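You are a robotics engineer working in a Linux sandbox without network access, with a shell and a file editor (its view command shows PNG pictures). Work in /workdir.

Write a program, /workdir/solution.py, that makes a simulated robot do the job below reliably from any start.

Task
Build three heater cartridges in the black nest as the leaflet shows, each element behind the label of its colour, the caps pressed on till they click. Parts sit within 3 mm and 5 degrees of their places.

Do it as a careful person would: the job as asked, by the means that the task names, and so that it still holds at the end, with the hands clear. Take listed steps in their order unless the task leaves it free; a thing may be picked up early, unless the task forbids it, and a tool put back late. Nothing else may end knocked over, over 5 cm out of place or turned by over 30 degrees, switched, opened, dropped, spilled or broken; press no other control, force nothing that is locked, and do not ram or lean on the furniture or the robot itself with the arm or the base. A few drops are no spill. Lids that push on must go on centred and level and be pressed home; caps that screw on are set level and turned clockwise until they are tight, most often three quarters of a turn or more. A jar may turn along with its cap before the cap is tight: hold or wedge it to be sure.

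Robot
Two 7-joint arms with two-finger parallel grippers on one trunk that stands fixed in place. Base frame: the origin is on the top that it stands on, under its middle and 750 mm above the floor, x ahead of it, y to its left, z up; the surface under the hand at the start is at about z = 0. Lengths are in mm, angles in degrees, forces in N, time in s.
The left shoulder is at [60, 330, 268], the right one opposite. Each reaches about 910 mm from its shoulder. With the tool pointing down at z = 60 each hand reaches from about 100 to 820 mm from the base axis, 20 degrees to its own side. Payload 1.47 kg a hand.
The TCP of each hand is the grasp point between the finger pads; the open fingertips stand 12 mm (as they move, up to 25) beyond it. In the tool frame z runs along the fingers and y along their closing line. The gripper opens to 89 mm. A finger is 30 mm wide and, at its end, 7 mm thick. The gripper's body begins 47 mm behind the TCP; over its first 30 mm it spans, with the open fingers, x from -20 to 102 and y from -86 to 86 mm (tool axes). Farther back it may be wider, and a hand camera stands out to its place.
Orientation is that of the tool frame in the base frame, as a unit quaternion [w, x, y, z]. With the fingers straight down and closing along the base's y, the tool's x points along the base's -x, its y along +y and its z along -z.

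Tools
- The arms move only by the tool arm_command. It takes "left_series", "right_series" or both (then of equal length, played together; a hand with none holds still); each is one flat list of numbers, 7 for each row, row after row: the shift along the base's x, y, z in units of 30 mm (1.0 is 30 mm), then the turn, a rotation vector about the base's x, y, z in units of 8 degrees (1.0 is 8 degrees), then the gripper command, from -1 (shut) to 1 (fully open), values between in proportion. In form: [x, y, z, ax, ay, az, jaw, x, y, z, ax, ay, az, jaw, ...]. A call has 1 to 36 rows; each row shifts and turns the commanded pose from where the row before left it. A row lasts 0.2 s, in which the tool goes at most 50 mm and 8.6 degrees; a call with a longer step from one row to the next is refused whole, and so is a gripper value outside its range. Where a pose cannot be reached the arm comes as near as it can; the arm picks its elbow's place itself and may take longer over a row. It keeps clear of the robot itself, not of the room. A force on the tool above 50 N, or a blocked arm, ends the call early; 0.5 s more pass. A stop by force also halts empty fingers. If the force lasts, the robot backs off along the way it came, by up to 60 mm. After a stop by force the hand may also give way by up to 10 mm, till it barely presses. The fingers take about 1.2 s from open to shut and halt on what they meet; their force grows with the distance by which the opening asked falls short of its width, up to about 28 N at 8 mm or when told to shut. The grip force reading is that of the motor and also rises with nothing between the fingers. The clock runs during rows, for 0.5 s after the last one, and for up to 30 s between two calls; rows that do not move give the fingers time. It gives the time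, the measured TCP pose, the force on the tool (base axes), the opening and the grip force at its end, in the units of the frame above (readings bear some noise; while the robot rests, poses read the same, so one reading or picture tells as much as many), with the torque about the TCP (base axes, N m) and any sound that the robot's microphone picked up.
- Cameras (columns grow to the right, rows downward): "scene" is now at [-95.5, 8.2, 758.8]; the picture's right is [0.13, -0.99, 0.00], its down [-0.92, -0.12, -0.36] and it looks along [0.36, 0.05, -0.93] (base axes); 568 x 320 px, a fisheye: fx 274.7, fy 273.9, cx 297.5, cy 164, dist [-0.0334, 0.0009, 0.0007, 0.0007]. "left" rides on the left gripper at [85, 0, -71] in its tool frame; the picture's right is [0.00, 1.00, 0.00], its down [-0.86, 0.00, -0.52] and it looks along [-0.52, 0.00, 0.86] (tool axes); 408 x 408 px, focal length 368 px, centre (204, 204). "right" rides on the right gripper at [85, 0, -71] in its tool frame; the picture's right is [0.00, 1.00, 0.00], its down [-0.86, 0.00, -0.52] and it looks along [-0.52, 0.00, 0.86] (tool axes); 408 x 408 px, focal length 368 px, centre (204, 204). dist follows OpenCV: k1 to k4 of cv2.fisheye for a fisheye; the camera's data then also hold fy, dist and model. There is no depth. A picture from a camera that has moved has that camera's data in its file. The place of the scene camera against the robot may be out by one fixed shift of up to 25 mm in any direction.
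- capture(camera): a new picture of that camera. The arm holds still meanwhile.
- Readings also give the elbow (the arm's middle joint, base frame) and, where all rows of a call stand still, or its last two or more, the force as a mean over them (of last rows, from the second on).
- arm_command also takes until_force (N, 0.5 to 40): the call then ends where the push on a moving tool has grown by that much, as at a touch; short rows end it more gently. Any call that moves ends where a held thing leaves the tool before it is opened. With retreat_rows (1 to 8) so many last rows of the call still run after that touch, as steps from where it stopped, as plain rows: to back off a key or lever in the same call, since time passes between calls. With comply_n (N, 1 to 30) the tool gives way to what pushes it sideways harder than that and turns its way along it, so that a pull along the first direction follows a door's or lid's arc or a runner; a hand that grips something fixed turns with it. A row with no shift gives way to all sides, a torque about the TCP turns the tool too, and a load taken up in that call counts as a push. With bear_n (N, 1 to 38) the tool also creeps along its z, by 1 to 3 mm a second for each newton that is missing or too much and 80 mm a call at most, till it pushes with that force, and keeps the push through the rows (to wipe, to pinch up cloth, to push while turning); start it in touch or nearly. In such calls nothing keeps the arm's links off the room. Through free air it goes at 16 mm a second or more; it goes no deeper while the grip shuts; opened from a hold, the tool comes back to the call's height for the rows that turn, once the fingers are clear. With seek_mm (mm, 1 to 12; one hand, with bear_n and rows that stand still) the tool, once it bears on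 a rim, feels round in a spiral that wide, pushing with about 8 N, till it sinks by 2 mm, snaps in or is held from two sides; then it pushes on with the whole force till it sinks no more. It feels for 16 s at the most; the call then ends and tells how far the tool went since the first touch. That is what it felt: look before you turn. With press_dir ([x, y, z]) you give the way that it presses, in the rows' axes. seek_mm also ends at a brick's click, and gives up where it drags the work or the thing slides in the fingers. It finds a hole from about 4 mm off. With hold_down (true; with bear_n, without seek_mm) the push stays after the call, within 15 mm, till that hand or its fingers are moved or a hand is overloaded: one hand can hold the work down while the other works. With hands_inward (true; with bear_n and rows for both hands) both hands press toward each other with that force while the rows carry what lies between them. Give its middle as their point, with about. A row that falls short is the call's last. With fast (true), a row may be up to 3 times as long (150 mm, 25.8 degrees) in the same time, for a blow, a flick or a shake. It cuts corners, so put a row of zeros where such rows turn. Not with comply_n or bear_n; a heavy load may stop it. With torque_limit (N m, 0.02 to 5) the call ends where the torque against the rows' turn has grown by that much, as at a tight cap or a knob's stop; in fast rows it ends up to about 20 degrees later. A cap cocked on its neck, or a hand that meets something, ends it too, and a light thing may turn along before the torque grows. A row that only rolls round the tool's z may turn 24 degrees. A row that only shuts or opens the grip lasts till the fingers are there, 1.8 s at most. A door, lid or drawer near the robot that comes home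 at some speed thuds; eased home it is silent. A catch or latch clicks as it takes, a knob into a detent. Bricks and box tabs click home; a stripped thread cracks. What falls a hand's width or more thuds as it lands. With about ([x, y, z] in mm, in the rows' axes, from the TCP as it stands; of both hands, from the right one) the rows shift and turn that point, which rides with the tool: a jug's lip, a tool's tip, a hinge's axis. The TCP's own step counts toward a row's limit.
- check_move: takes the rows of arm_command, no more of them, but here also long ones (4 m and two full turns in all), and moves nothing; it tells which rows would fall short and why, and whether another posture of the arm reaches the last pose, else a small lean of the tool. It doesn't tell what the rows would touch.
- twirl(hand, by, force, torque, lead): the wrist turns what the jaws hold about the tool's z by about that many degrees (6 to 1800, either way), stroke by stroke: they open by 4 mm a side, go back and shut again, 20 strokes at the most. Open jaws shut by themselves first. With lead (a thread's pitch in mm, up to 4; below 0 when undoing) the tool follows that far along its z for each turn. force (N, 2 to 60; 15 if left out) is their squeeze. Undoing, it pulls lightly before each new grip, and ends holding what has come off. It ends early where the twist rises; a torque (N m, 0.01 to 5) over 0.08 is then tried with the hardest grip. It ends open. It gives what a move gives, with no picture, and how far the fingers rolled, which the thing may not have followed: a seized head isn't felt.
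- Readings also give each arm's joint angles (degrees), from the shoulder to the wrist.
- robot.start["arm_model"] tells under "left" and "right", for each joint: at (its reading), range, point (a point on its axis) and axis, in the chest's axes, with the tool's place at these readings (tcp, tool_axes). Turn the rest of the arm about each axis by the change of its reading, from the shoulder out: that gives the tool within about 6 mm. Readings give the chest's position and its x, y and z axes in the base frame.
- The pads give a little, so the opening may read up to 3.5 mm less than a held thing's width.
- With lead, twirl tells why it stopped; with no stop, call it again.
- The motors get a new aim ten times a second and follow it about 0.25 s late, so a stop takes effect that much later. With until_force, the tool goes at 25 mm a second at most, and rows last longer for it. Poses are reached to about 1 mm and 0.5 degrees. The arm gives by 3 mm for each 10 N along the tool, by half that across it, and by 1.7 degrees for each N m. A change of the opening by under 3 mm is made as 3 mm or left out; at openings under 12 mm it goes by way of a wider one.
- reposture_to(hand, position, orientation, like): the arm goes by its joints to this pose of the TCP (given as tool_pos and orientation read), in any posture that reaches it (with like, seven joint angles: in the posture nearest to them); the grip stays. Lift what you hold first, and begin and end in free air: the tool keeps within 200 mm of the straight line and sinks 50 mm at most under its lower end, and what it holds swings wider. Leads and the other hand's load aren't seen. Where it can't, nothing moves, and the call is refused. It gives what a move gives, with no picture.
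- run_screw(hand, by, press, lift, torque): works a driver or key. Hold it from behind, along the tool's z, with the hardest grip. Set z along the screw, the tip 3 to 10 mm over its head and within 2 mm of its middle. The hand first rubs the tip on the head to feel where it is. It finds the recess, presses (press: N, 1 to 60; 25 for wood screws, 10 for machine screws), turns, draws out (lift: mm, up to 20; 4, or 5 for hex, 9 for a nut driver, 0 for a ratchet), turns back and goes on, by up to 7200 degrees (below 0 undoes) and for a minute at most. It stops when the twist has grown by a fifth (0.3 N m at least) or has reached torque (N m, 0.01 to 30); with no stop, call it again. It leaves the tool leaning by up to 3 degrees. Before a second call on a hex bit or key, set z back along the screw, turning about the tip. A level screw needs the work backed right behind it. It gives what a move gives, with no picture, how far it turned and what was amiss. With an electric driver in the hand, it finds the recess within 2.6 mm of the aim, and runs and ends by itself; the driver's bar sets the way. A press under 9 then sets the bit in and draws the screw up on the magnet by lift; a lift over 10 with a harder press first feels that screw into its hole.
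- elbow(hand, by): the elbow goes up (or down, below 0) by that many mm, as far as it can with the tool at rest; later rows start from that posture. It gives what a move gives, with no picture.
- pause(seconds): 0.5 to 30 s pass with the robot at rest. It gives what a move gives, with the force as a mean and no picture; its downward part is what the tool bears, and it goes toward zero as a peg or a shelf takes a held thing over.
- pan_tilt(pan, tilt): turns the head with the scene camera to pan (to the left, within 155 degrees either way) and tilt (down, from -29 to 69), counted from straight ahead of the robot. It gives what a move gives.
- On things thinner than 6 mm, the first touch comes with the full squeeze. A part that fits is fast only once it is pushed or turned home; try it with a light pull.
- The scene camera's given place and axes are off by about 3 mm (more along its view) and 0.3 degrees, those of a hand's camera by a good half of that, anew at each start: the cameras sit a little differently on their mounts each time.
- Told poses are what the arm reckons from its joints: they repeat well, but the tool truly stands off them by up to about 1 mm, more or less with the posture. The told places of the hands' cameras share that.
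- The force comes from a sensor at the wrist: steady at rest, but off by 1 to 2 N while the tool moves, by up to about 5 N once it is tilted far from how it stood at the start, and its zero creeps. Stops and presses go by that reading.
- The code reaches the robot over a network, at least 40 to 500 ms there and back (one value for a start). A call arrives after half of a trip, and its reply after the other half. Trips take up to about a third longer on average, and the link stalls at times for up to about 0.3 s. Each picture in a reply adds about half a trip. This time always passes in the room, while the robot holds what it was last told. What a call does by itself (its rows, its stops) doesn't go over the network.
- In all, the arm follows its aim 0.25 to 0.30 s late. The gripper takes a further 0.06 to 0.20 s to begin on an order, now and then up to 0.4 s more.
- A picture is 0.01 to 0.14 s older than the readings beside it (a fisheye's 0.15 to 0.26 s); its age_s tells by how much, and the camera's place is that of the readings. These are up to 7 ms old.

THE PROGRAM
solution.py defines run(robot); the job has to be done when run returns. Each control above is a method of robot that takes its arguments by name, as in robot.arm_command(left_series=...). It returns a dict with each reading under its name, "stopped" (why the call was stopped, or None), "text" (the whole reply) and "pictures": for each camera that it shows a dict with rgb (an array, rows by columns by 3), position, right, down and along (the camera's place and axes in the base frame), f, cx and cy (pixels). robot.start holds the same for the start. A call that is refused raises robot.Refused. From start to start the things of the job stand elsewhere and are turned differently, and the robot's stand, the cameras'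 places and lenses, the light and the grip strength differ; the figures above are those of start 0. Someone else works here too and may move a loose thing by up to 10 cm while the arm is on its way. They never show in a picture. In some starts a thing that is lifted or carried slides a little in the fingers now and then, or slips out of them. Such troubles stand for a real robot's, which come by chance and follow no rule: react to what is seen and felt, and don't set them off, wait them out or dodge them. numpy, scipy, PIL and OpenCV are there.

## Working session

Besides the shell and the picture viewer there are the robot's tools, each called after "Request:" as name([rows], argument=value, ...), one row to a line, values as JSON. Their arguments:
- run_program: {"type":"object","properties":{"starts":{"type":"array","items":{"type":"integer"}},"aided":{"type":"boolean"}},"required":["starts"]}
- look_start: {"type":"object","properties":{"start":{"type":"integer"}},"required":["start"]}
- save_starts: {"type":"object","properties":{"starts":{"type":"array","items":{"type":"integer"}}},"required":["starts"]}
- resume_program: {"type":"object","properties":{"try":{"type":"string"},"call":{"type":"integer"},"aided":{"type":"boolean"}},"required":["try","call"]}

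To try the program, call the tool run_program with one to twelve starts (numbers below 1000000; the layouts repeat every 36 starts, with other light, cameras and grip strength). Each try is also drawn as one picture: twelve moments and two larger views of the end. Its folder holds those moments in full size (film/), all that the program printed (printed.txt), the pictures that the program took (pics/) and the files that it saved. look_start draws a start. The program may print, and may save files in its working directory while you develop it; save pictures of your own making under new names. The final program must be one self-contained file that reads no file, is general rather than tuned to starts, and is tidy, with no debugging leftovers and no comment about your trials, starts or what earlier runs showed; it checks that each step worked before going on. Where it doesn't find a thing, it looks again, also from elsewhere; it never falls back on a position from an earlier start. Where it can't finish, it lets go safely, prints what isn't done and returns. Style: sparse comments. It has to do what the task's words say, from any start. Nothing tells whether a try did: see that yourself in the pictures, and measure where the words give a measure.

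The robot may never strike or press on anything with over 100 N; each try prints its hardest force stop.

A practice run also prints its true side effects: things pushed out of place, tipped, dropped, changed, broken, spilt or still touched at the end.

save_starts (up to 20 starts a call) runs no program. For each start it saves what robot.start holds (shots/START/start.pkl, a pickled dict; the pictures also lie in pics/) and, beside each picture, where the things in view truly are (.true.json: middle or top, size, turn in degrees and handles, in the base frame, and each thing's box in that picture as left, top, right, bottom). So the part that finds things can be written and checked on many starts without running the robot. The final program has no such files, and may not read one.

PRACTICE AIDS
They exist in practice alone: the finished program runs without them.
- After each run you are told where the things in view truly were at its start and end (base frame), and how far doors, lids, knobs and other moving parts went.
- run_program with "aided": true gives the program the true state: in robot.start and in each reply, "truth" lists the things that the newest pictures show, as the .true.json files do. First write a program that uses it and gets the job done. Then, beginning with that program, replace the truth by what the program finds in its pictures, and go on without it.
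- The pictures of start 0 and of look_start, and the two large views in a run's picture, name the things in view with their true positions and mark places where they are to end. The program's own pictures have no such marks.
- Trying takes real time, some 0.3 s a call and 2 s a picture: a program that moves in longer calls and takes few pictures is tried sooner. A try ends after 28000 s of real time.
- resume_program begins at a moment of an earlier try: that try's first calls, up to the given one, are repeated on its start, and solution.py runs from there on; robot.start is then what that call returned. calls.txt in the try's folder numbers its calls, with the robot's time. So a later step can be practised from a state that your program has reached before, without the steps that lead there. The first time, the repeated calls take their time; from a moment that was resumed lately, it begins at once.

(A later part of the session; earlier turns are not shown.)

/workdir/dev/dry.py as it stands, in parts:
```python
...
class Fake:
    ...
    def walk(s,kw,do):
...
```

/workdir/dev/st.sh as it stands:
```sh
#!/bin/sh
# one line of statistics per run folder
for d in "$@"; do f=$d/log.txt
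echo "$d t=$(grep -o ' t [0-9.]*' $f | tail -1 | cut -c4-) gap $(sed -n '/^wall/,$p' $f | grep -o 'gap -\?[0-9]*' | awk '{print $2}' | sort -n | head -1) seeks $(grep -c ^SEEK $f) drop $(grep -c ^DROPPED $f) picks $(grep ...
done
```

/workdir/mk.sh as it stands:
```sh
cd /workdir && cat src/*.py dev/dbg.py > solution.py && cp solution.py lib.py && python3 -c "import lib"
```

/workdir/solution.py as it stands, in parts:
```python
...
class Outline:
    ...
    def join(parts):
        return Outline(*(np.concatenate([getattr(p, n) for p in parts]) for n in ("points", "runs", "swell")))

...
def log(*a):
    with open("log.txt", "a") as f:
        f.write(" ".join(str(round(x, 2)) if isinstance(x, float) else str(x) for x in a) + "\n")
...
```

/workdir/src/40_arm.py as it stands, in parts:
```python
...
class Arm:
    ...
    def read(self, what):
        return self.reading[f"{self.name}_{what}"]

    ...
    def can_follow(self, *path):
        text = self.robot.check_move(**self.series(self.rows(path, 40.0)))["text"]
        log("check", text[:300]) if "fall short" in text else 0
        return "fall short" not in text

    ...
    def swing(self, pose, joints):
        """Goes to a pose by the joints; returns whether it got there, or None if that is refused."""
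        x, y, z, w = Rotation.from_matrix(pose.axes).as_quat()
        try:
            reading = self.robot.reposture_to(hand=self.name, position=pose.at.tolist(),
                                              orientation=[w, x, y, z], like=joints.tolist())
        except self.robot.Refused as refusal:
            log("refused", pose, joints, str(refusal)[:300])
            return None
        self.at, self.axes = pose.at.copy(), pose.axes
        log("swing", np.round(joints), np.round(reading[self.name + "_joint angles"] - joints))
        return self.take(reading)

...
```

View /workdir/runs/025_start304/film.png

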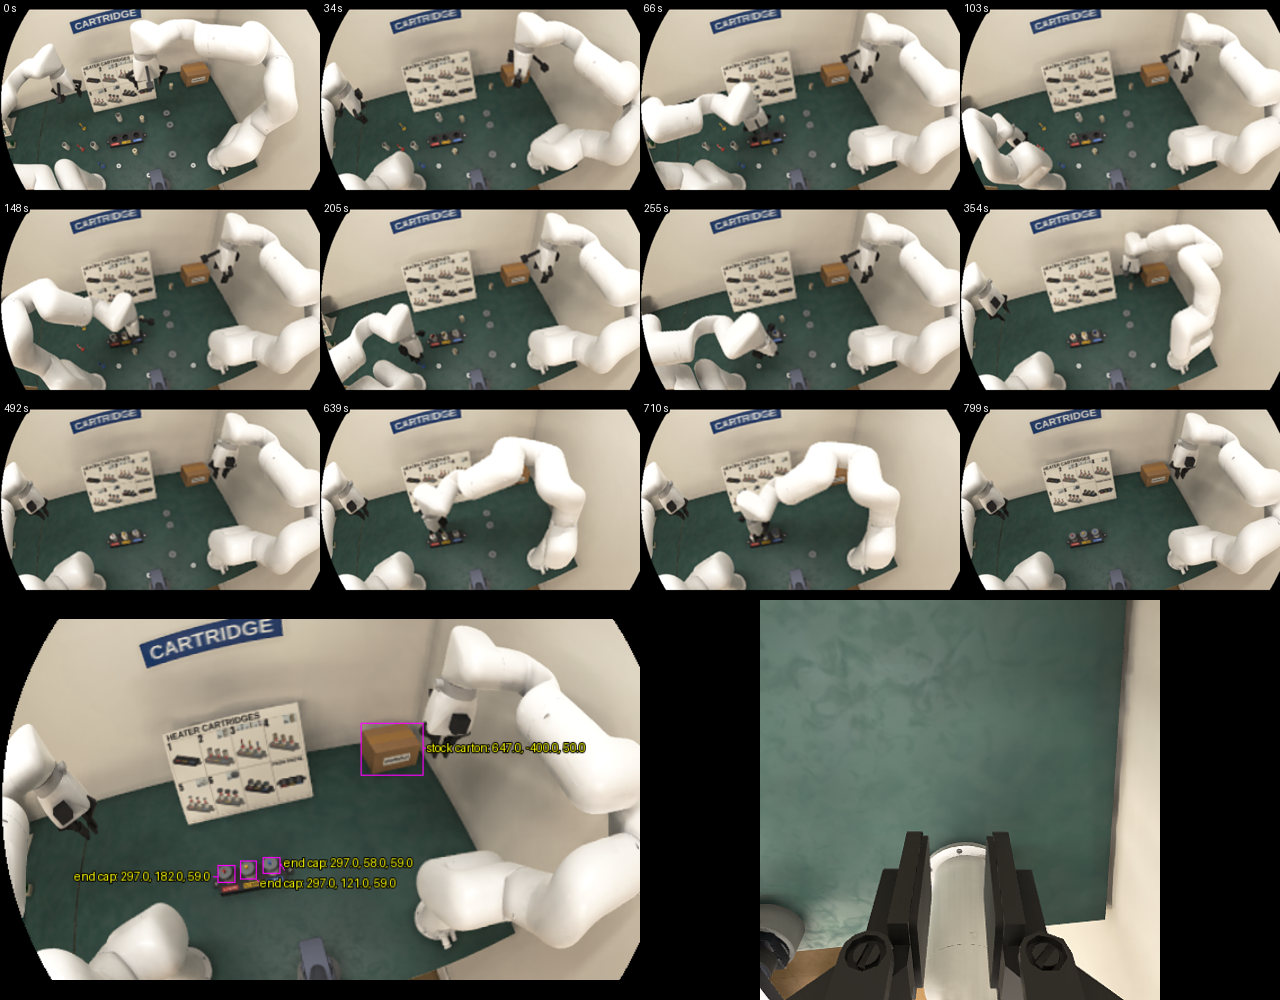

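```bash
cd /workdir; cp -r src src_v7; python3 - <<'E'
import re
p='src/40_arm.py'; s=open(p).read()
s=s.replace('''        log("check", text[:300]) if "fall short" in text else 0
''','''        log("check", text[:300] if "fall short" in text else "ok")
''')
s=s.replace('''        except self.robot.Refused as refusal:
            log("refused", pose, joints, str(refusal)[:300])
''','''        except self.robot.Refused:
            log("refused", pose, joints, traceback.format_exc()[-300:])
''')
open(p,'w').write(s)
E
cat > dev/clean.py <<'E'
"""Builds the final file from src/, without the log statements."""
import ast, glob
text = "".join(open(p).read() for p in sorted(glob.glob("/workdir/src/*.py")))
lines = text.split("\n")
drop = set()
for node in ast.walk(ast.parse(text)):
    if isinstance(node, ast.Expr) and isinstance(node.value, ast.Call) and getattr(node.value.func, "id", "") in ("log", "keep"):
        drop |= set(range(node.lineno - 1, node.end_lineno))
out = "\n".join(l for i, l in enumerate(lines) if i not in drop).rstrip("\n") + "\n"
while "\n\n\n\n" in out:
    out = out.replace("\n\n\n\n", "\n\n\n")
compile(out, "solution.py", "exec")
open("/workdir/solution.py", "w").write(out)
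open("/workdir/final.py", "w").write(out)
print(out.count("\n"), "lines; longest", max(map(len, out.split("\n"))))
E
python3 dev/clean.py; python3 -m pyflakes final.py 2>&1 | head; python3 -m pylint --version 2>&1 | head -1; grep -n "log(\|keep(\|extra(" final.py; awk 'length>120' final.py | wc -l
python3 - <<'E'
import ast,re,collections
s=open('/workdir/final.py').read()
t=ast.parse(s)
names=collections.Counter(re.findall(r'[A-Za-z_]\w*',s))
defs=set()
for n in ast.walk(t):
    if isinstance(n,(ast.FunctionDef,ast.ClassDef)): defs.add(n.name)
    if isinstance(n,ast.Name) and isinstance(n.ctx,ast.Store): defs.add(n.id)
    if isinstance(n,ast.Attribute) and isinstance(n.ctx,ast.Store): defs.add(n.attr)
    if isinstance(n,ast.alias): defs.add(n.asname or n.name)
    if isinstance(n,ast.arg): defs.add(n.arg)
print([d for d in defs if names[d]<2])
# per function unused locals / args
for f in ast.walk(t):
    if isinstance(f,ast.FunctionDef):
        st={n.id for n in ast.walk(f) if isinstance(n,ast.Name) and isinstance(n.ctx,ast.Store)}|{a.arg for a in f.args.args}
        ld={n.id for n in ast.walk(f) if isinstance(n,ast.Name) and isinstance(n.ctx,ast.Load)}
        u=st-ld-{'_','self'}
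        if u: print(f.name,u)
E
```

```text
1812 lines; longest 135
python3.13: No module named pyflakes
python3.13: No module named pylint
138:            gr, gb = np.log(rgb[..., 1] / rgb[..., 0]), np.log(rgb[..., 1] / rgb[..., 2])
25
['run']
```

```bash
cd /workdir; sh mk.sh; cat dev/tail.sh; for s in 141 182 304; do echo == $s; grep -n -B6 -A30 "DROPPED" runs/025_start$s/log.txt | grep -E "pick|DROPPED|looked|aside|BUILT|confirm|held|in hand|fallen|left the|thud" | cut -c1-220 | head -14; done; echo; grep -n -E "refused|looked" runs/025_start305/log.txt runs/025_start306/log.txt | cut -c1-420
```

```text
#!/bin/sh
grep -E "^(pick|confirm by|STOP|SEEK|TOUCH|SEATED|DROPPED|XDROP|looked|aside|set down|TROUBLE|no route|refused|check|in hand|held|fallen|BUILT|Traceback)|left the" $1/log.txt | sed -e 's/np.float64//g' -e 's/  */ /g' -e 's/\(\.[0-9]\)[0-9]*/\1/g' | cut -c1-${3:-170} | tail -${2:-14}
== 141
416-held [10.91  0.   30.19] [-0.59  0.   -0.81] seen [ 0.08 -0.12 -0.  ] 0.64
419-aside Pose(at=array([ 287.2 , -222.16,   30.85]), yaw=69.0, lean=35.922822803413624) upright [ 284.02 -230.45    4.  ]
421-right at [ 287.3 -222.9  130. ] err [ 0.1  -0.74 -0.85] F [-0.1, 0.6, 0.3] w 17.1 0.1 t 513.4 gap 105 heard: thud | stopped (right hand): the held thing left the tool; the commanded pose is now the measured one
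422:DROPPED seal [ 284.01 -231.21  103.17]
428-looked at [ 284.01 -231.21  103.17] [] MISSING []
429-pick seal upright [ 344.56 -246.71    0.  ] right 16.34 0 cost 23.4
433-confirm seal [ 344.56 -246.71    0.  ] [ 344.64 -246.54    0.  ] upright 0.82
438-held [ 0.47  0.   26.42] [-0.  0. -1.] seen [ 0.35 -0.1   0.  ] 0.96
443-in hand [-0.02  0.03 -0.  ] 0.9 0.96 w 22.4
== 182
309-held [ 0.15  0.   53.5 ] [-0.  0. -1.] seen [-0.14  0.38 -0.  ] 0.87
310-right at [ 290.5 -153.3  145.5] err [ 0.12 -0.32 -7.56] F [0.3, -0.6, 0.1] w 17.2 0.1 t 309.1 gap 31 stopped in row 6 (right hand): the held thing left the tool; the commanded pose is now the measured one
311:DROPPED wick [ 290.66 -153.2   112.  ]
319-looked at [ 290.66 -153.2   112.  ] [] MISSING []
320-pick wick upright [ 290.75 -152.04    0.  ] right 37.67 0 cost 23.46
324-confirm wick [ 290.75 -152.04    0.  ] [ 291.52 -152.19    0.  ] upright 0.96
329-held [-0.23  0.   53.46] [-0. -0. -1.] seen [-0.28  0.26 -0.  ] 0.95
334-in hand [ 0.01 -0.   -0.  ] 0.93 0.95 w 19.1
== 304
404-held [ 0.79  0.   26.56] [ 0. -0. -1.] seen [-0.34  0.42  0.  ] 0.92
407-left at [199.  126.5 126.2] err [-72.61 -70.69  -0.36] F [0.4, -0.1, 0.9] w 18.8 0.1 t 446.9 gap 629 heard: thud | stopped (left hand): the held thing left the tool; the commanded pose is now the measured one
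408:DROPPED seal [199.4  125.86 103.64]
413-looked at [199.4  125.86 103.64] [] MISSING []
414-pick seal upright [183.59 102.81   0.  ] left -61.46 0 cost 22.45
418-confirm seal [183.59 102.81   0.  ] [182.86 101.6    0.  ] upright 0.9
423-held [ 0.31  0.   26.37] [ 0.  0. -1.] seen [-0.42  0.38  0.  ] 0.91
428-in hand [ 0.01 -0.04  0.  ] 0.87 0.91 w 22.8

runs/025_start305/log.txt:127:refused Pose(at=array([176.16, 200.13, 230.  ]), yaw=0, lean=0.0) [77.63 13.88 -0.   99.24  0.   66.88 77.64] it found no way there; nothing moved
runs/025_start305/log.txt:130:refused Pose(at=array([176.16, 200.13, 230.  ]), yaw=0, lean=0.0) [77.63 13.88 -0.   99.24  0.   66.88 77.64] it found no way there; nothing moved
runs/025_start305/log.txt:137:looked at [116.16 200.13  26.  ] [] MISSING []
runs/025_start306/log.txt:329:looked at [ 196.65 -320.31   20.  ] [] MISSING []
```

Request:
run_program(starts=[308,309,310,311,312,313,314,315,316,317,318,319], aided=true)

```text
start 308: the program ran to its end; ended at 702 s after 372 calls; force stops 0; side effects: none; picture: runs/026_start308/film.png
truly, at the start (base frame, mm): cartridge barrel middle [373.0, 108.0, 26.0], turned -8.0 degrees; red heater element middle [396.0, 209.0, 33.0], turned 123.0 degrees; wick tube middle [435.0, -107.0, 20.0], turned 141.0 degrees; yellow heater element middle [312.0, 168.0, 33.0], turned 44.0 degrees; wick tube middle [244.0, 82.0, 20.0], turned -100.0 degrees; silicone seal middle [199.0, 13.0, 4.0], turned 86.0 degrees; cartridge barrel middle [74.0, 123.0, 26.0], turned -171.0 degrees; blue heater element middle [328.0, 353.0, 33.0], turned -166.0 degrees; wick tube middle [185.0, -225.0, 20.0], turned 73.0 degrees; end cap middle [162.0, -295.0, 8.0], turned 4.0 degrees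; end cap middle [435.0, -221.0, 8.0], turned -109.0 degrees; end cap middle [346.0, -167.0, 8.0], turned -54.0 degrees; leaflet middle [587.0, 26.0, 133.0], turned -85.0 degrees
truly, at the end (base frame, mm): cartridge barrel middle [297.0, 21.0, 32.0], turned -20.0 degrees; red heater element middle [297.0, 82.0, 43.0], turned 95.0 degrees; cartridge barrel middle [297.0, 82.0, 32.0], turned 111.0 degrees; yellow heater element middle [297.0, 20.0, 43.0], turned 28.0 degrees; wick tube middle [297.0, 82.0, 35.0], turned -75.0 degrees; silicone seal middle [297.0, 82.0, 59.0], turned 75.0 degrees; wick tube middle [297.0, 21.0, 35.0], turned 94.0 degrees; end cap middle [297.0, 82.0, 59.0], turned 45.0 degrees; end cap middle [297.0, 21.0, 59.0], turned -54.0 degrees; end cap middle [297.0, -42.0, 59.0], turned -33.0 degrees; stock carton middle [647.0, -500.0, 50.0], turned -87.0 degrees
All three cartridges are built.

start 309: the program ran to its end; ended at 829 s after 450 calls; force stops 0; side effects: none; picture: runs/026_start309/film.png
truly, at the start (base frame, mm): cartridge barrel middle [333.0, 206.0, 26.0], turned 72.0 degrees; red heater element middle [137.0, 237.0, 33.0], turned -58.0 degrees; wick tube middle [410.0, -101.0, 20.0], turned -155.0 degrees; silicone seal middle [100.0, 54.0, 4.0], turned 79.0 degrees; cartridge barrel middle [-22.0, 150.0, 26.0], turned 53.0 degrees; yellow heater element middle [392.0, 273.0, 33.0], turned -88.0 degrees; wick tube middle [51.0, 95.0, 20.0], turned -3.0 degrees; silicone seal middle [350.0, -10.0, 4.0], turned -54.0 degrees; blue heater element middle [204.0, 306.0, 33.0], turned 38.0 degrees; wick tube middle [113.0, -151.0, 20.0], turned 87.0 degrees; silicone seal middle [118.0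, -65.0, 4.0], turned -39.0 degrees; end cap middle [63.0, -194.0, 8.0], turned -84.0 degrees; end cap middle [203.0, -118.0, 8.0], turned -101.0 degrees; end cap middle [305.0, -290.0, 8.0], turned 72.0 degrees; leaflet middle [552.0, 81.0, 133.0], turned -86.0 degrees
truly, at the end (base frame, mm): cartridge barrel middle [247.0, 132.0, 32.0], turned 50.0 degrees; red heater element middle [247.0, 132.0, 43.0], turned -55.0 degrees; wick tube middle [247.0, 8.0, 35.0], turned -137.0 degrees; silicone seal middle [248.0, 132.0, 59.0], turned 51.0 degrees; cartridge barrel middle [247.0, 8.0, 32.0], turned 123.0 degrees; yellow heater element middle [247.0, 70.0, 43.0], turned -107.0 degrees; wick tube middle [247.0, 132.0, 35.0], turned 14.0 degrees; silicone seal middle [247.0, 70.0, 59.0], turned -31.0 degrees; cartridge barrel middle [247.0, 70.0, 32.0], turned 124.0 degrees; blue heater element middle [247.0, 8.0, 43.0], turned -13.0 degrees; end cap middle [247.0, 132.0, 59.0], turned -130.0 degrees; end cap middle [247.0, 70.0, 59.0], turned -93.0 degrees; end cap middle [247.0, 8.0, 59.0], turned 123.0 degrees; stock carton middle [597.0, -450.0, 50.0], turned -87.0 degrees
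All three cartridges are built.

start 310: the program ran to its end; ended at 640 s after 425 calls; force stops 0; side effects: none; picture: runs/026_start310/film.png
truly, at the start (base frame, mm): cartridge barrel middle [196.0, 267.0, 26.0], turned 180.0 degrees; red heater element middle [415.0, 73.0, 33.0], turned -48.0 degrees; wick tube middle [359.0, -216.0, 20.0], turned -178.0 degrees; silicone seal middle [387.0, -341.0, 4.0], turned -156.0 degrees; cartridge barrel middle [105.0, 101.0, 26.0], turned 57.0 degrees; yellow heater element middle [445.0, 149.0, 33.0], turned -105.0 degrees; wick tube middle [143.0, -238.0, 20.0], turned -41.0 degrees; cartridge barrel middle [407.0, -55.0, 26.0], turned -4.0 degrees; blue heater element middle [308.0, 197.0, 33.0], turned -101.0 degrees; wick tube middle [375.0, -151.0, 20.0], turned -89.0 degrees; end cap middle [403.0, -287.0, 8.0], turned -88.0 degrees; end cap middle [465.0, -370.0, 8.0], turned -115.0 degrees; leaflet middle [602.0, -101.0, 133.0], turned -87.0 degrees; stock carton middle [647.0, -600.0, 50.0], turned -87.0 degrees
truly, at the end (base frame, mm): cartridge barrel middle [297.0, -142.0, 32.0], turned 111.0 degrees; cartridge barrel middle [296.0, -18.0, 32.0], turned 80.0 degrees; yellow heater element middle [297.0, -81.0, 43.0], turned -103.0 degrees; cartridge barrel middle [297.0, -81.0, 32.0], turned -16.0 degrees; blue heater element middle [297.0, -143.0, 43.0], turned -134.0 degrees; end cap middle [296.0, -18.0, 59.0], turned 7.0 degrees; end cap middle [297.0, -142.0, 59.0], turned -57.0 degrees; end cap middle [297.0, -81.0, 59.0], turned -62.0 degrees; leaflet middle [602.0, -101.0, 133.0], turned -87.0 degrees
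All three cartridges are built.

start 311: the program ran to its end; ended at 550 s after 375 calls; force stops 0; side effects: none; picture: runs/026_start311/film.png
truly, at the start (base frame, mm): cartridge barrel middle [433.0, 342.0, 26.0], turned -97.0 degrees; red heater element middle [367.0, 182.0, 33.0], turned -119.0 degrees; wick tube middle [366.0, -64.0, 20.0], turned -165.0 degrees; silicone seal middle [415.0, -55.0, 4.0], turned 12.0 degrees; cartridge barrel middle [257.0, -167.0, 26.0], turned -177.0 degrees; yellow heater element middle [287.0, 340.0, 33.0], turned -116.0 degrees; wick tube middle [393.0, 5.0, 20.0], turned -64.0 degrees; silicone seal middle [432.0, -354.0, 4.0], turned 58.0 degrees; cartridge barrel middle [180.0, 34.0, 26.0], turned 38.0 degrees; blue heater element middle [313.0, 201.0, 33.0], turned 42.0 degrees; wick tube middle [98.0, -125.0, 20.0], turned 123.0 degrees; silicone seal middle [420.0, 79.0, 4.0], turned 141.0 degrees; end cap middle [210.0, -316.0, 8.0], turned -66.0 degrees; end cap middle [364.0, -231.0, 8.0], turned -31.0 degrees; end cap middle [463.0, -268.0, 8.0], turned -123.0 degrees; leaflet middle [631.0, 67.0, 133.0], turned -89.0 degrees
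truly, at the end (base frame, mm): cartridge barrel middle [297.0, 20.0, 32.0], turned -152.0 degrees; red heater element middle [297.0, 83.0, 43.0], turned -139.0 degrees; wick tube middle [297.0, 20.0, 35.0], turned -162.0 degrees; cartridge barrel middle [297.0, -42.0, 32.0], turned -167.0 degrees; yellow heater element middle [297.0, 20.0, 43.0], turned -166.0 degrees; wick tube middle [297.0, 83.0, 35.0], turned -35.0 degrees; cartridge barrel middle [297.0, 82.0, 32.0], turned 60.0 degrees; blue heater element middle [297.0, -42.0, 43.0], turned 14.0 degrees; wick tube middle [298.0, -43.0, 35.0], turned 105.0 degrees; end cap middle [297.0, 82.0, 59.0], turned -14.0 degrees; end cap middle [297.0, -42.0, 59.0], turned 1.0 degrees; end cap middle [297.0, 20.0, 59.0], turned -76.0 degrees; stock carton middle [647.0, -500.0, 50.0], turned -87.0 degrees
All three cartridges are built.

start 312: the program ran to its end; ended at 626 s after 386 calls; force stops 0; side effects: none; picture: runs/026_start312/film.png
truly, at the start (base frame, mm): cartridge barrel middle [174.0, 53.0, 26.0], turned -103.0 degrees; red heater element middle [256.0, 126.0, 33.0], turned -120.0 degrees; wick tube middle [205.0, -168.0, 20.0], turned -30.0 degrees; silicone seal middle [384.0, -381.0, 4.0], turned -63.0 degrees; cartridge barrel middle [96.0, 12.0, 26.0], turned 149.0 degrees; yellow heater element middle [316.0, 241.0, 33.0], turned 136.0 degrees; wick tube middle [405.0, 5.0, 20.0], turned -3.0 degrees; silicone seal middle [448.0, -296.0, 4.0], turned 114.0 degrees; cartridge barrel middle [376.0, 347.0, 26.0], turned -25.0 degrees; blue heater element middle [199.0, 262.0, 33.0], turned -25.0 degrees; wick tube middle [233.0, 26.0, 20.0], turned -29.0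 degrees; silicone seal middle [512.0, -343.0, 4.0], turned -64.0 degrees; end cap middle [305.0, -249.0, 8.0], turned -107.0 degrees; end cap middle [404.0, -236.0, 8.0], turned -94.0 degrees; end cap middle [284.0, -322.0, 8.0], turned -71.0 degrees; leaflet middle [575.0, -25.0, 133.0], turned -83.0 degrees
truly, at the end (base frame, mm): cartridge barrel middle [297.0, -92.0, 32.0], turned 102.0 degrees; yellow heater element middle [297.0, -31.0, 43.0], turned 97.0 degrees; wick tube middle [297.0, -31.0, 35.0], turned -25.0 degrees; cartridge barrel middle [296.0, -30.0, 32.0], turned -86.0 degrees; blue heater element middle [297.0, -92.0, 43.0], turned -54.0 degrees; wick tube middle [297.0, -92.0, 35.0], turned -23.0 degrees; end cap middle [296.0, -30.0, 59.0], turned -76.0 degrees; end cap middle [297.0, 33.0, 59.0], turned -84.0 degrees; end cap middle [297.0, -92.0, 59.0], turned -27.0 degrees; stock carton middle [647.0, -550.0, 50.0], turned -87.0 degrees
All three cartridges are built.

start 313: the program ran to its end; ended at 641 s after 430 calls; force stops 0; side effects: none; picture: runs/026_start313/film.png
truly, at the start (base frame, mm): cartridge barrel middle [341.0, 306.0, 26.0], turned -37.0 degrees; red heater element middle [237.0, 146.0, 33.0], turned -78.0 degrees; wick tube middle [31.0, -215.0, 20.0], turned 7.0 degrees; silicone seal middle [102.0, -128.0, 4.0], turned 87.0 degrees; cartridge barrel middle [408.0, 193.0, 26.0], turned -127.0 degrees; yellow heater element middle [327.0, 173.0, 33.0], turned -118.0 degrees; wick tube middle [344.0, -42.0, 20.0], turned 146.0 degrees; cartridge barrel middle [203.0, 249.0, 26.0], turned -161.0 degrees; blue heater element middle [123.0, 143.0, 33.0], turned -45.0 degrees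; wick tube middle [277.0, -202.0, 20.0], turned 44.0 degrees; silicone seal middle [406.0, -173.0, 4.0], turned -164.0 degrees; end cap middle [229.0, -266.0, 8.0], turned -64.0 degrees; end cap middle [245.0, -381.0, 8.0], turned 158.0 degrees; end cap middle [362.0, -356.0, 8.0], turned 55.0 degrees; leaflet middle [565.0, -8.0, 133.0], turned -91.0 degrees
truly, at the end (base frame, mm): cartridge barrel middle [247.0, 32.0, 32.0], turned -89.0 degrees; red heater element middle [247.0, 32.0, 43.0], turned -89.0 degrees; wick tube middle [247.0, 33.0, 35.0], turned -48.0 degrees; silicone seal middle [247.0, -29.0, 59.0], turned 71.0 degrees; cartridge barrel middle [247.0, -30.0, 32.0], turned -168.0 degrees; yellow heater element middle [248.0, -29.0, 43.0], turned -149.0 degrees; silicone seal middle [248.0, 32.0, 59.0], turned 57.0 degrees; end cap middle [247.0, 32.0, 59.0], turned -22.0 degrees; end cap middle [247.0, -30.0, 59.0], turned -129.0 degrees; end cap middle [247.0, -92.0, 59.0], turned 112.0 degrees; stock carton middle [597.0, -550.0, 50.0], turned -87.0 degrees
All three cartridges are built.

start 314: the program ran to its end; ended at 698 s after 447 calls; force stops 0; side effects: none; picture: runs/026_start314/film.png
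truly, at the start (base frame, mm): cartridge barrel middle [405.0, 37.0, 26.0], turned -64.0 degrees; red heater element middle [339.0, 135.0, 33.0], turned -27.0 degrees; wick tube middle [371.0, -304.0, 20.0], turned -133.0 degrees; silicone seal middle [84.0, -68.0, 4.0], turned -43.0 degrees; cartridge barrel middle [317.0, 76.0, 26.0], turned -5.0 degrees; yellow heater element middle [393.0, 238.0, 33.0], turned -92.0 degrees; wick tube middle [242.0, -92.0, 20.0], turned 131.0 degrees; silicone seal middle [182.0, -148.0, 4.0], turned 110.0 degrees; cartridge barrel middle [209.0, 190.0, 26.0], turned -12.0 degrees; blue heater element middle [137.0, 192.0, 33.0], turned -89.0 degrees; wick tube middle [249.0, -242.0, 20.0], turned -177.0 degrees; silicone seal middle [219.0, -405.0, 4.0], turned 51.0 degrees; end cap middle [219.0, -305.0, 8.0], turned -79.0 degrees; end cap middle [287.0, -392.0, 8.0], turned -53.0 degrees; end cap middle [305.0, -279.0, 8.0], turned -89.0 degrees; leaflet middle [586.0, -60.0, 133.0], turned -92.0 degrees
truly, at the end (base frame, mm): cartridge barrel middle [297.0, -80.0, 32.0], turned -86.0 degrees; red heater element middle [298.0, -18.0, 43.0], turned -37.0 degrees; cartridge barrel middle [297.0, -18.0, 32.0], turned -7.0 degrees; yellow heater element middle [297.0, -80.0, 43.0], turned -136.0 degrees; wick tube middle [298.0, -18.0, 35.0], turned 140.0 degrees; silicone seal middle [298.0, -18.0, 59.0], turned 134.0 degrees; cartridge barrel middle [297.0, -142.0, 32.0], turned 10.0 degrees; wick tube middle [296.0, -80.0, 35.0], turned -159.0 degrees; end cap middle [297.0, -18.0, 59.0], turned -36.0 degrees; end cap middle [297.0, -80.0, 59.0], turned 7.0 degrees; end cap middle [297.0, -142.0, 59.0], turned -61.0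 degrees
All three cartridges are built.

start 315: the program ran to its end; ended at 740 s after 398 calls; force stops 0; side effects: none; picture: runs/026_start315/film.png
truly, at the start (base frame, mm): cartridge barrel middle [166.0, -90.0, 26.0], turned 134.0 degrees; red heater element middle [170.0, 313.0, 33.0], turned -141.0 degrees; wick tube middle [12.0, -160.0, 20.0], turned -133.0 degrees; silicone seal middle [163.0, 154.0, 4.0], turned -96.0 degrees; cartridge barrel middle [274.0, 272.0, 26.0], turned -123.0 degrees; yellow heater element middle [406.0, 263.0, 33.0], turned -106.0 degrees; wick tube middle [324.0, -102.0, 20.0], turned 51.0 degrees; silicone seal middle [358.0, -18.0, 4.0], turned 171.0 degrees; cartridge barrel middle [342.0, 201.0, 26.0], turned -127.0 degrees; blue heater element middle [307.0, 351.0, 33.0], turned 144.0 degrees; wick tube middle [421.0, 173.0, 20.0], turned -154.0 degrees; silicone seal middle [411.0, 60.0, 4.0], turned -173.0 degrees; end cap middle [250.0, -159.0, 8.0], turned -96.0 degrees; end cap middle [444.0, -120.0, 8.0], turned -119.0 degrees; end cap middle [313.0, -316.0, 8.0], turned -112.0 degrees; leaflet middle [579.0, 164.0, 133.0], turned -85.0 degrees
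truly, at the end (base frame, mm): cartridge barrel middle [297.0, 8.0, 32.0], turned 125.0 degrees; red heater element middle [297.0, 131.0, 43.0], turned -174.0 degrees; wick tube middle [297.0, 70.0, 35.0], turned -114.0 degrees; silicone seal middle [296.0, 131.0, 59.0], turned -77.0 degrees; cartridge barrel middle [297.0, 132.0, 32.0], turned -138.0 degrees; yellow heater element middle [297.0, 70.0, 43.0], turned -142.0 degrees; cartridge barrel middle [297.0, 70.0, 32.0], turned -148.0 degrees; wick tube middle [297.0, 131.0, 35.0], turned -174.0 degrees; silicone seal middle [297.0, 70.0, 59.0], turned -176.0 degrees; end cap middle [297.0, 70.0, 59.0], turned -79.0 degrees; end cap middle [297.0, 132.0, 59.0], turned -85.0 degrees; end cap middle [297.0, 8.0, 59.0], turned -59.0 degrees; stock carton middle [647.0, -450.0, 50.0], turned -87.0 degrees
All three cartridges are built.

start 316: the program ran to its end; ended at 748 s after 439 calls; force stops 0; side effects: none; picture: runs/026_start316/film.png
truly, at the start (base frame, mm): cartridge barrel middle [109.0, 69.0, 26.0], turned 164.0 degrees; red heater element middle [173.0, 230.0, 33.0], turned 177.0 degrees; wick tube middle [109.0, -253.0, 20.0], turned -55.0 degrees; silicone seal middle [210.0, -143.0, 4.0], turned -164.0 degrees; cartridge barrel middle [348.0, 213.0, 26.0], turned -9.0 degrees; yellow heater element middle [221.0, 354.0, 33.0], turned -50.0 degrees; wick tube middle [374.0, 85.0, 20.0], turned 14.0 degrees; silicone seal middle [192.0, -203.0, 4.0], turned 5.0 degrees; cartridge barrel middle [326.0, -31.0, 26.0], turned 180.0 degrees; blue heater element middle [239.0, 269.0, 33.0], turned -95.0 degrees; end cap middle [248.0, -217.0, 8.0], turned -125.0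 degrees; end cap middle [330.0, -209.0, 8.0], turned -76.0 degrees; end cap middle [236.0, -304.0, 8.0], turned -98.0 degrees; stock carton middle [597.0, -500.0, 50.0], turned -87.0 degrees; leaflet middle [565.0, -7.0, 133.0], turned -88.0 degrees
truly, at the end (base frame, mm): cartridge barrel middle [247.0, -42.0, 32.0], turned -180.0 degrees; red heater element middle [246.0, 82.0, 43.0], turned 169.0 degrees; cartridge barrel middle [247.0, 82.0, 32.0], turned -40.0 degrees; yellow heater element middle [247.0, 20.0, 43.0], turned -116.0 degrees; wick tube middle [246.0, 82.0, 35.0], turned -15.0 degrees; cartridge barrel middle [247.0, 20.0, 32.0], turned 176.0 degrees; blue heater element middle [247.0, -42.0, 43.0], turned -140.0 degrees; wick tube middle [247.0, 21.0, 35.0], turned -56.0 degrees; end cap middle [247.0, 20.0, 59.0], turned -108.0 degrees; end cap middle [247.0, -42.0, 59.0], turned -43.0 degrees; end cap middle [247.0, 82.0, 59.0], turned -40.0 degrees; stock carton middle [597.0, -500.0, 50.0], turned -87.0 degrees
All three cartridges are built.

start 317: the program ran to its end; ended at 626 s after 401 calls; force stops 0; side effects: none; picture: runs/026_start317/film.png
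truly, at the start (base frame, mm): cartridge barrel middle [447.0, 131.0, 26.0], turned -14.0 degrees; red heater element middle [237.0, 286.0, 33.0], turned 124.0 degrees; wick tube middle [404.0, -252.0, 20.0], turned -112.0 degrees; silicone seal middle [514.0, -242.0, 4.0], turned 1.0 degrees; cartridge barrel middle [184.0, 102.0, 26.0], turned -167.0 degrees; yellow heater element middle [422.0, 259.0, 33.0], turned -114.0 degrees; wick tube middle [182.0, -196.0, 20.0], turned -52.0 degrees; blue heater element middle [147.0, 226.0, 33.0], turned 16.0 degrees; wick tube middle [403.0, -33.0, 20.0], turned 160.0 degrees; silicone seal middle [386.0, 71.0, 4.0], turned 81.0 degrees; end cap middle [197.0, -260.0, 8.0], turned -66.0 degrees; end cap middle [276.0, -285.0, 8.0], turned -67.0 degrees; end cap middle [244.0, -127.0, 8.0], turned -130.0 degrees; leaflet middle [594.0, 53.0, 133.0], turned -87.0 degrees; stock carton middle [647.0, -450.0, 50.0], turned -87.0 degrees
truly, at the end (base frame, mm): cartridge barrel middle [297.0, 70.0, 32.0], turned -35.0 degrees; red heater element middle [297.0, 133.0, 43.0], turned 100.0 degrees; wick tube middle [297.0, 8.0, 35.0], turned -70.0 degrees; cartridge barrel middle [297.0, 132.0, 32.0], turned -143.0 degrees; yellow heater element middle [297.0, 70.0, 43.0], turned -151.0 degrees; wick tube middle [297.0, 70.0, 35.0], turned -33.0 degrees; silicone seal middle [298.0, 70.0, 59.0], turned 29.0 degrees; cartridge barrel middle [297.0, 8.0, 32.0], turned -130.0 degrees; blue heater element middle [297.0, 8.0, 43.0], turned 14.0 degrees; wick tube middle [297.0, 132.0, 35.0], turned 155.0 degrees; silicone seal middle [297.0, 132.0, 59.0], turned 83.0 degrees; end cap middle [297.0, 132.0, 59.0], turned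 -30.0 degrees; end cap middle [297.0, 8.0, 59.0], turned -24.0 degrees; end cap middle [297.0, 70.0, 59.0], turned -118.0 degrees; stock carton middle [647.0, -450.0, 50.0], turned -87.0 degrees
All three cartridges are built.

start 318: the program ran to its end; ended at 781 s after 433 calls; force stops 0; side effects: none; picture: runs/026_start318/film.png
truly, at the start (base frame, mm): cartridge barrel middle [397.0, -75.0, 26.0], turned 172.0 degrees; red heater element middle [351.0, 129.0, 33.0], turned -59.0 degrees; wick tube middle [422.0, -143.0, 20.0], turned 25.0 degrees; silicone seal middle [325.0, -275.0, 4.0], turned -70.0 degrees; cartridge barrel middle [36.0, 202.0, 26.0], turned 156.0 degrees; yellow heater element middle [446.0, 168.0, 33.0], turned -66.0 degrees; wick tube middle [216.0, 20.0, 20.0], turned 88.0 degrees; silicone seal middle [258.0, -320.0, 4.0], turned 163.0 degrees; cartridge barrel middle [359.0, 348.0, 26.0], turned -39.0 degrees; blue heater element middle [221.0, 212.0, 33.0], turned 29.0 degrees; wick tube middle [380.0, 20.0, 20.0], turned 144.0 degrees; silicone seal middle [376.0, -146.0, 4.0], turned 7.0 degrees; end cap middle [228.0, -225.0, 8.0], turned -65.0 degrees; end cap middle [202.0, -389.0, 8.0], turned 55.0 degrees; end cap middle [399.0, -370.0, 8.0], turned -84.0 degrees; leaflet middle [610.0, -35.0, 133.0], turned -91.0 degrees
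truly, at the end (base frame, mm): cartridge barrel middle [297.0, -30.0, 32.0], turned 165.0 degrees; red heater element middle [298.0, 33.0, 43.0], turned -74.0 degrees; cartridge barrel middle [298.0, -92.0, 32.0], turned -163.0 degrees; yellow heater element middle [297.0, -29.0, 43.0], turned -100.0 degrees; wick tube middle [297.0, 32.0, 35.0], turned 107.0 degrees; cartridge barrel middle [297.0, 32.0, 32.0], turned -94.0 degrees; blue heater element middle [298.0, -93.0, 43.0], turned 3.0 degrees; wick tube middle [298.0, -30.0, 35.0], turned 149.0 degrees; end cap middle [297.0, -30.0, 59.0], turned -45.0 degrees; end cap middle [297.0, 32.0, 59.0], turned 135.0 degrees; end cap middle [298.0, -92.0, 59.0], turned -8.0 degrees; stock carton middle [647.0, -550.0, 50.0], turned -87.0 degrees
All three cartridges are built.

start 319: the program ran to its end; ended at 667 s after 413 calls; force stops 0; side effects: none; picture: runs/026_start319/film.png
truly, at the start (base frame, mm): cartridge barrel middle [87.0, 116.0, 26.0], turned 75.0 degrees; wick tube middle [307.0, -287.0, 20.0], turned 12.0 degrees; silicone seal middle [70.0, -58.0, 4.0], turned -118.0 degrees; yellow heater element middle [313.0, 358.0, 33.0], turned -35.0 degrees; wick tube middle [312.0, -26.0, 20.0], turned -76.0 degrees; silicone seal middle [80.0, 57.0, 4.0], turned 145.0 degrees; cartridge barrel middle [253.0, 470.0, 26.0], turned 4.0 degrees; blue heater element middle [259.0, 274.0, 33.0], turned -89.0 degrees; wick tube middle [224.0, -80.0, 20.0], turned -177.0 degrees; silicone seal middle [432.0, 110.0, 4.0], turned 37.0 degrees; end cap middle [149.0, -246.0, 8.0], turned -104.0 degrees; end cap middle [237.0, -132.0, 8.0], turned 169.0 degrees; end cap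 middle [264.0, -204.0, 8.0], turned -75.0 degrees; leaflet middle [579.0, 79.0, 133.0], turned -89.0 degrees; stock carton middle [597.0, -400.0, 50.0], turned -87.0 degrees
truly, at the end (base frame, mm): cartridge barrel middle [247.0, 120.0, 32.0], turned 107.0 degrees; red heater element middle [247.0, 181.0, 43.0], turned 62.0 degrees; yellow heater element middle [247.0, 120.0, 43.0], turned -92.0 degrees; wick tube middle [247.0, 181.0, 35.0], turned -60.0 degrees; silicone seal middle [247.0, 120.0, 59.0], turned 78.0 degrees; cartridge barrel middle [247.0, 182.0, 32.0], turned -71.0 degrees; wick tube middle [247.0, 120.0, 35.0], turned -179.0 degrees; silicone seal middle [247.0, 181.0, 59.0], turned 78.0 degrees; end cap middle [247.0, 120.0, 59.0], turned -79.0 degrees; end cap middle [247.0, 182.0, 59.0], turned -160.0 degrees; end cap middle [247.0, 59.0, 59.0], turned -56.0 degrees; stock carton middle [597.0, -400.0, 50.0], turned -87.0 degrees
All three cartridges are built.
```

```bash
cd /workdir; sh dev/st.sh runs/026_*; for d in runs/025_* runs/026_*; do echo -n "$d snaps $(grep -c 'heard: snap' $d/log.txt) | press: "; grep PRESS $d/log.txt | awk '{printf "%s ", $2}'; echo; done | cut -c10-120
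```

```text
runs/026_start308 t=701.6 gap 67 seeks 4 drop 0 picks 17 aside 2 refused 0 noroute 0 looked 0 thud 0  
runs/026_start309 t=828.6 gap 24 seeks 4 drop 0 picks 21 aside 5 refused 0 noroute 0 looked 12 thud 0  
runs/026_start310 t=639.5 gap 124 seeks 4 drop 0 picks 21 aside 5 refused 0 noroute 0 looked 1 thud 0  
runs/026_start311 t=549.6 gap 48 seeks 1 drop 0 picks 17 aside 2 refused 0 noroute 0 looked 0 thud 0  
runs/026_start312 t=626.3 gap 196 seeks 5 drop 1 picks 18 aside 2 refused 0 noroute 0 looked 1 thud 0  
runs/026_start313 t=641.2 gap 87 seeks 1 drop 0 picks 21 aside 6 refused 0 noroute 0 looked 0 thud 0  
runs/026_start314 t=698.3 gap 127 seeks 2 drop 0 picks 22 aside 6 refused 0 noroute 0 looked 1 thud 0  
runs/026_start315 t=739.5 gap 23 seeks 5 drop 0 picks 20 aside 3 refused 0 noroute 1 looked 1 thud 0  
runs/026_start316 t=748.2 gap 46 seeks 0 drop 0 picks 22 aside 7 refused 0 noroute 0 looked 0 thud 0  
runs/026_start317 t=626.2 gap 22 seeks 2 drop 0 picks 19 aside 4 refused 0 noroute 0 looked 0 thud 0  
runs/026_start318 t=781.3 gap 146 seeks 1 drop 2 picks 22 aside 4 refused 0 noroute 0 looked 3 thud 1  
runs/026_start319 t=666.9 gap 20 seeks 3 drop 0 picks 20 aside 5 refused 0 noroute 0 looked 0 thud 0  
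start141 snaps 3 | press: 25.0 25.0 25.0 
start182 snaps 3 | press: 25.0 25.0 25.0 
start300 snaps 3 | press: 25.0 25.0 25.0 
start301 snaps 3 | press: 25.0 25.0 25.0 
start302 snaps 3 | press: 25.0 38.0 25.0 25.0 
start303 snaps 3 | press: 25.0 25.0 25.0 
start304 snaps 3 | press: 25.0 38.0 25.0 25.0 
start305 snaps 3 | press: 25.0 25.0 25.0 
start306 snaps 3 | press: 25.0 25.0 25.0 
start307 snaps 3 | press: 25.0 25.0 25.0 
start33 snaps 3 | press: 25.0 38.0 25.0 25.0 
start69 snaps 3 | press: 25.0 38.0 25.0 25.0 
start308 snaps 3 | press: 25.0 25.0 25.0 38.0 
start309 snaps 3 | press: 25.0 38.0 25.0 25.0 
start310 snaps 3 | press: 25.0 25.0 38.0 25.0 38.0 
start311 snaps 3 | press: 25.0 38.0 25.0 25.0 
start312 snaps 3 | press: 25.0 25.0 38.0 25.0 
start313 snaps 3 | press: 25.0 25.0 25.0 
start314 snaps 3 | press: 25.0 25.0 38.0 25.0 
start315 snaps 3 | press: 25.0 25.0 38.0 25.0 
start316 snaps 3 | press: 25.0 25.0 25.0 38.0 
start317 snaps 3 | press: 25.0 25.0 25.0 
start318 snaps 3 | press: 25.0 25.0 25.0 
start319 snaps 3 | press: 25.0 25.0 25.0 38.0 
```

```bash
cd /workdir; grep -n -E "^parts|looked|^pick|confirm|fallen" runs/026_start309/log.txt | sed -e 's/np.float64//g' -e 's/  */ /g' | cut -c1-330 | head -32; echo; grep -n -B3 -A3 "no route" runs/026_start315/log.txt | cut -c1-260
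```

```text
65:parts [('barrel', [334.0, 206.0], 0.85), ('cap', [-26.0, 145.0], 0.26), ('barrel', [252.0, 403.0], 0.76), ('yellow', [393.0, 273.0], 0.72), ('wick', [412.0, -98.0], 0.72), ('cap', [66.0, -192.0], 0.47), ('wick', [114.0, -148.0], 0.55), ('cap', [306.0, -288.0], 0.78), ('seal', [100.0, 56.0], 0.62), ('wick', [51.0, 97.0], 0.73)
69:looked at [247.07 69.72 24. ] [] MISSING ['barrel']
73:looked at [247.07 69.72 24. ] [] MISSING ['barrel']
78:looked at [247.07 69.72 24. ] [] MISSING ['barrel']
79:fallen barrel 3 []
84:looked at [247.07 69.72 24. ] [] MISSING ['barrel']
89:looked at [247.07 69.72 24. ] [] MISSING ['barrel']
94:looked at [247.07 69.72 24. ] [] MISSING ['barrel']
95:fallen barrel 6 []
99:looked at [220. 90. 0.] [('red', 'lying', [119.0, 248.0], 0.48)] MISSING ['barrel']
104:looked at [400. 90. 0.] [] MISSING ['barrel']
112:looked at [220. -90. 0.] [] MISSING ['barrel']
117:looked at [220. 270. 0.] [] MISSING ['barrel']
122:looked at [40. 90. 0.] [] MISSING []
124:pick barrel upright [333.6 205.62 0. ] left 50.52 0 cost 25.84
129:confirm barrel [333.6 205.62 0. ] [333.29 205.64 0. ] upright 0.58
153:pick barrel upright [250.74 403.01 0. ] left 20.89 3 cost 43.98
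158:confirm barrel [250.74 403.01 0. ] [251.17 402.53 0. ] upright 0.74
181:pick barrel upright [-22.36 149.5 0. ] left -129.5 6 cost 45.8
190:confirm barrel [-22.36 149.5 0. ] [-21.91 149.97 0. ] upright 0.54
211:pick barrel upright [295.51 262.67 0. ] left -16.0 0 cost 20.92
216:confirm barrel [295.51 262.67 0. ] [295.22 262.48 0. ] upright 0.73
241:pick yellow upright [393.09 273.43 0. ] left -174.67 0 cost 33.77
245:confirm yellow [393.09 273.43 0. ] [392.28 273.06 0. ] upright 0.84
267:pick blue upright [203.38 305.07 0. ] left -9.94 15 cost 55.27
271:confirm blue [203.38 305.07 0. ] [204.18 305.32 0. ] upright 0.79
288:pick blue upright [302.62 296.1 0. ] left -8.0 0 cost 20.92
292:confirm blue [302.62 296.1 0. ] [301.75 295.96 0. ] upright 0.85
314:pick red upright [137.51 236.31 0. ] left -50.46 21 cost 57.0
318:confirm red [137.51 236.31 0. ] [137.19 236.4 0. ] upright 0.71
335:pick red upright [283.82 230.55 0. ] left -24.0 0 cost 20.92
339:confirm red [283.82 230.55 0. ] [283.52 230.8 0. ] upright 0.82

342-pick wick upright [  10.02 -158.42   -0.  ] right 151.28 18 cost 63.28
343-swing [-25. -37.   0. 133.   0.  84. -90.] [ 1.  0. -1. -0. -0.  0.  0.]
344-left at [322.9 452.7 330.4] err [-0.03  0.04  0.4 ] F [-0.4, 0.3, -0.3] w 36.4 0.1 t 401.4 gap 745 
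345:no route Pose(at=array([ 347.28, -370.26,  330.  ]), yaw=-8.200000000000003, lean=0.0) Pose(at=array([   0.94, -153.45,  121.42]), yaw=151.2805553611071, lean=18)
346-pick wick upright [  10.02 -158.42   -0.  ] right 46.28 18 cost 63.97
347-swing [ 89. -42.  -0. 170.  13.  67.  36.] [-2.  0.  2. -0.  1.  0. -1.]
348-right at [  16.7 -151.1  121.5] err [-0.48 -0.16  0.08] F [-0.4, -0.7, 0.4] w 36.8 0.0 t 406.3 gap 47 
```

```bash
cd /workdir; cat dev/x_drop.py; ls runs | awk -F_ '{print $1}' | uniq -c | tr '\n' ' '; grep -h -B1 "^DROPPED" runs/02[1256]_*/log.txt | grep DROPPED | cut -c1-80
```

```text
_Job = Job
class Job(_Job):
    """lets parts fall near the nest at random moments"""
    P = 0.45
    def __init__(self, robot):
        super().__init__(robot)
        self.rng = np.random.default_rng(int(abs(robot.start["pictures"]["scene"]["rgb"].astype(int).sum())) % 100000)
        self.count = {}
    def insert(self, arm, i):
        kind, rng = arm.held.kind, self.rng
        level = "e" if kind in COLOURS else kind
        if rng.random() < self.P and self.count.get(level, 0) < 2:
            self.count[level] = self.count.get(level, 0) + 1
            came = arm.at.copy()
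            if not any(self.travel(arm, pose) for pose in self.nest_pose(arm, i)[:4]):
                return False
            mode = rng.choice(["fly", "fly", "still", "down"])
            held, here = arm.held, arm.pose
            if mode == "fly":
                back = unit(at_height(came - arm.at, 0)) * rng.uniform(50, 110)
                if arm.can_follow(here.moved(back)): arm.follow(here.moved(back))
                rows = arm.rows([here], rng.uniform(12, 25))
            elif mode == "down":
                c = self.nests[arm.name].socket(i)
                rows = arm.rows([carrying(arm, at_height(c, z), here.yaw) for z in (CARRY - 5, ENTRY[kind] + 8)], 8)
            else:
                rows = arm.rows([here] * 2)
            k = 0 if mode != "down" else int(rng.integers(0, 3))
            arm.asked = SHAPES[kind].grip_width + 5
            rows = [r[:6] + [r[6] if n < k else 2 * arm.asked / FULL_OPENING - 1] for n, r in enumerate(rows)]
            arm.held = None
            arm.send(rows + [[0.0] * 6 + rows[-1][6:]] * 3)
            arm.held = held
            log("XDROP", kind, mode, i)
            raise Dropped(arm)
        return super().insert(arm, i)
      1 002       1 004       1 005       1 006       1 007       1 008       4 009       4 010       4 011       1 012       1 013       3 014       1 015      10 016      12 017      12 018      12 019      10 020      12 021      12 022       4 023       4 024      12 025      12 026 DROPPED wick [299.6   10.75  71.52]
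DROPPED cap [135.85 -96.6   22.77]
DROPPED seal [ 283.16 -230.85   45.11]
DROPPED seal [ 284.01 -231.21  103.17]
DROPPED wick [ 290.66 -153.2   112.  ]
DROPPED seal [199.4  125.86 103.64]
DROPPED cap [ 403.32 -235.53   89.94]
DROPPED wick [ 420.41 -142.21  119.83]
DROPPED cap [ 359.4  -212.19  108.21]
```

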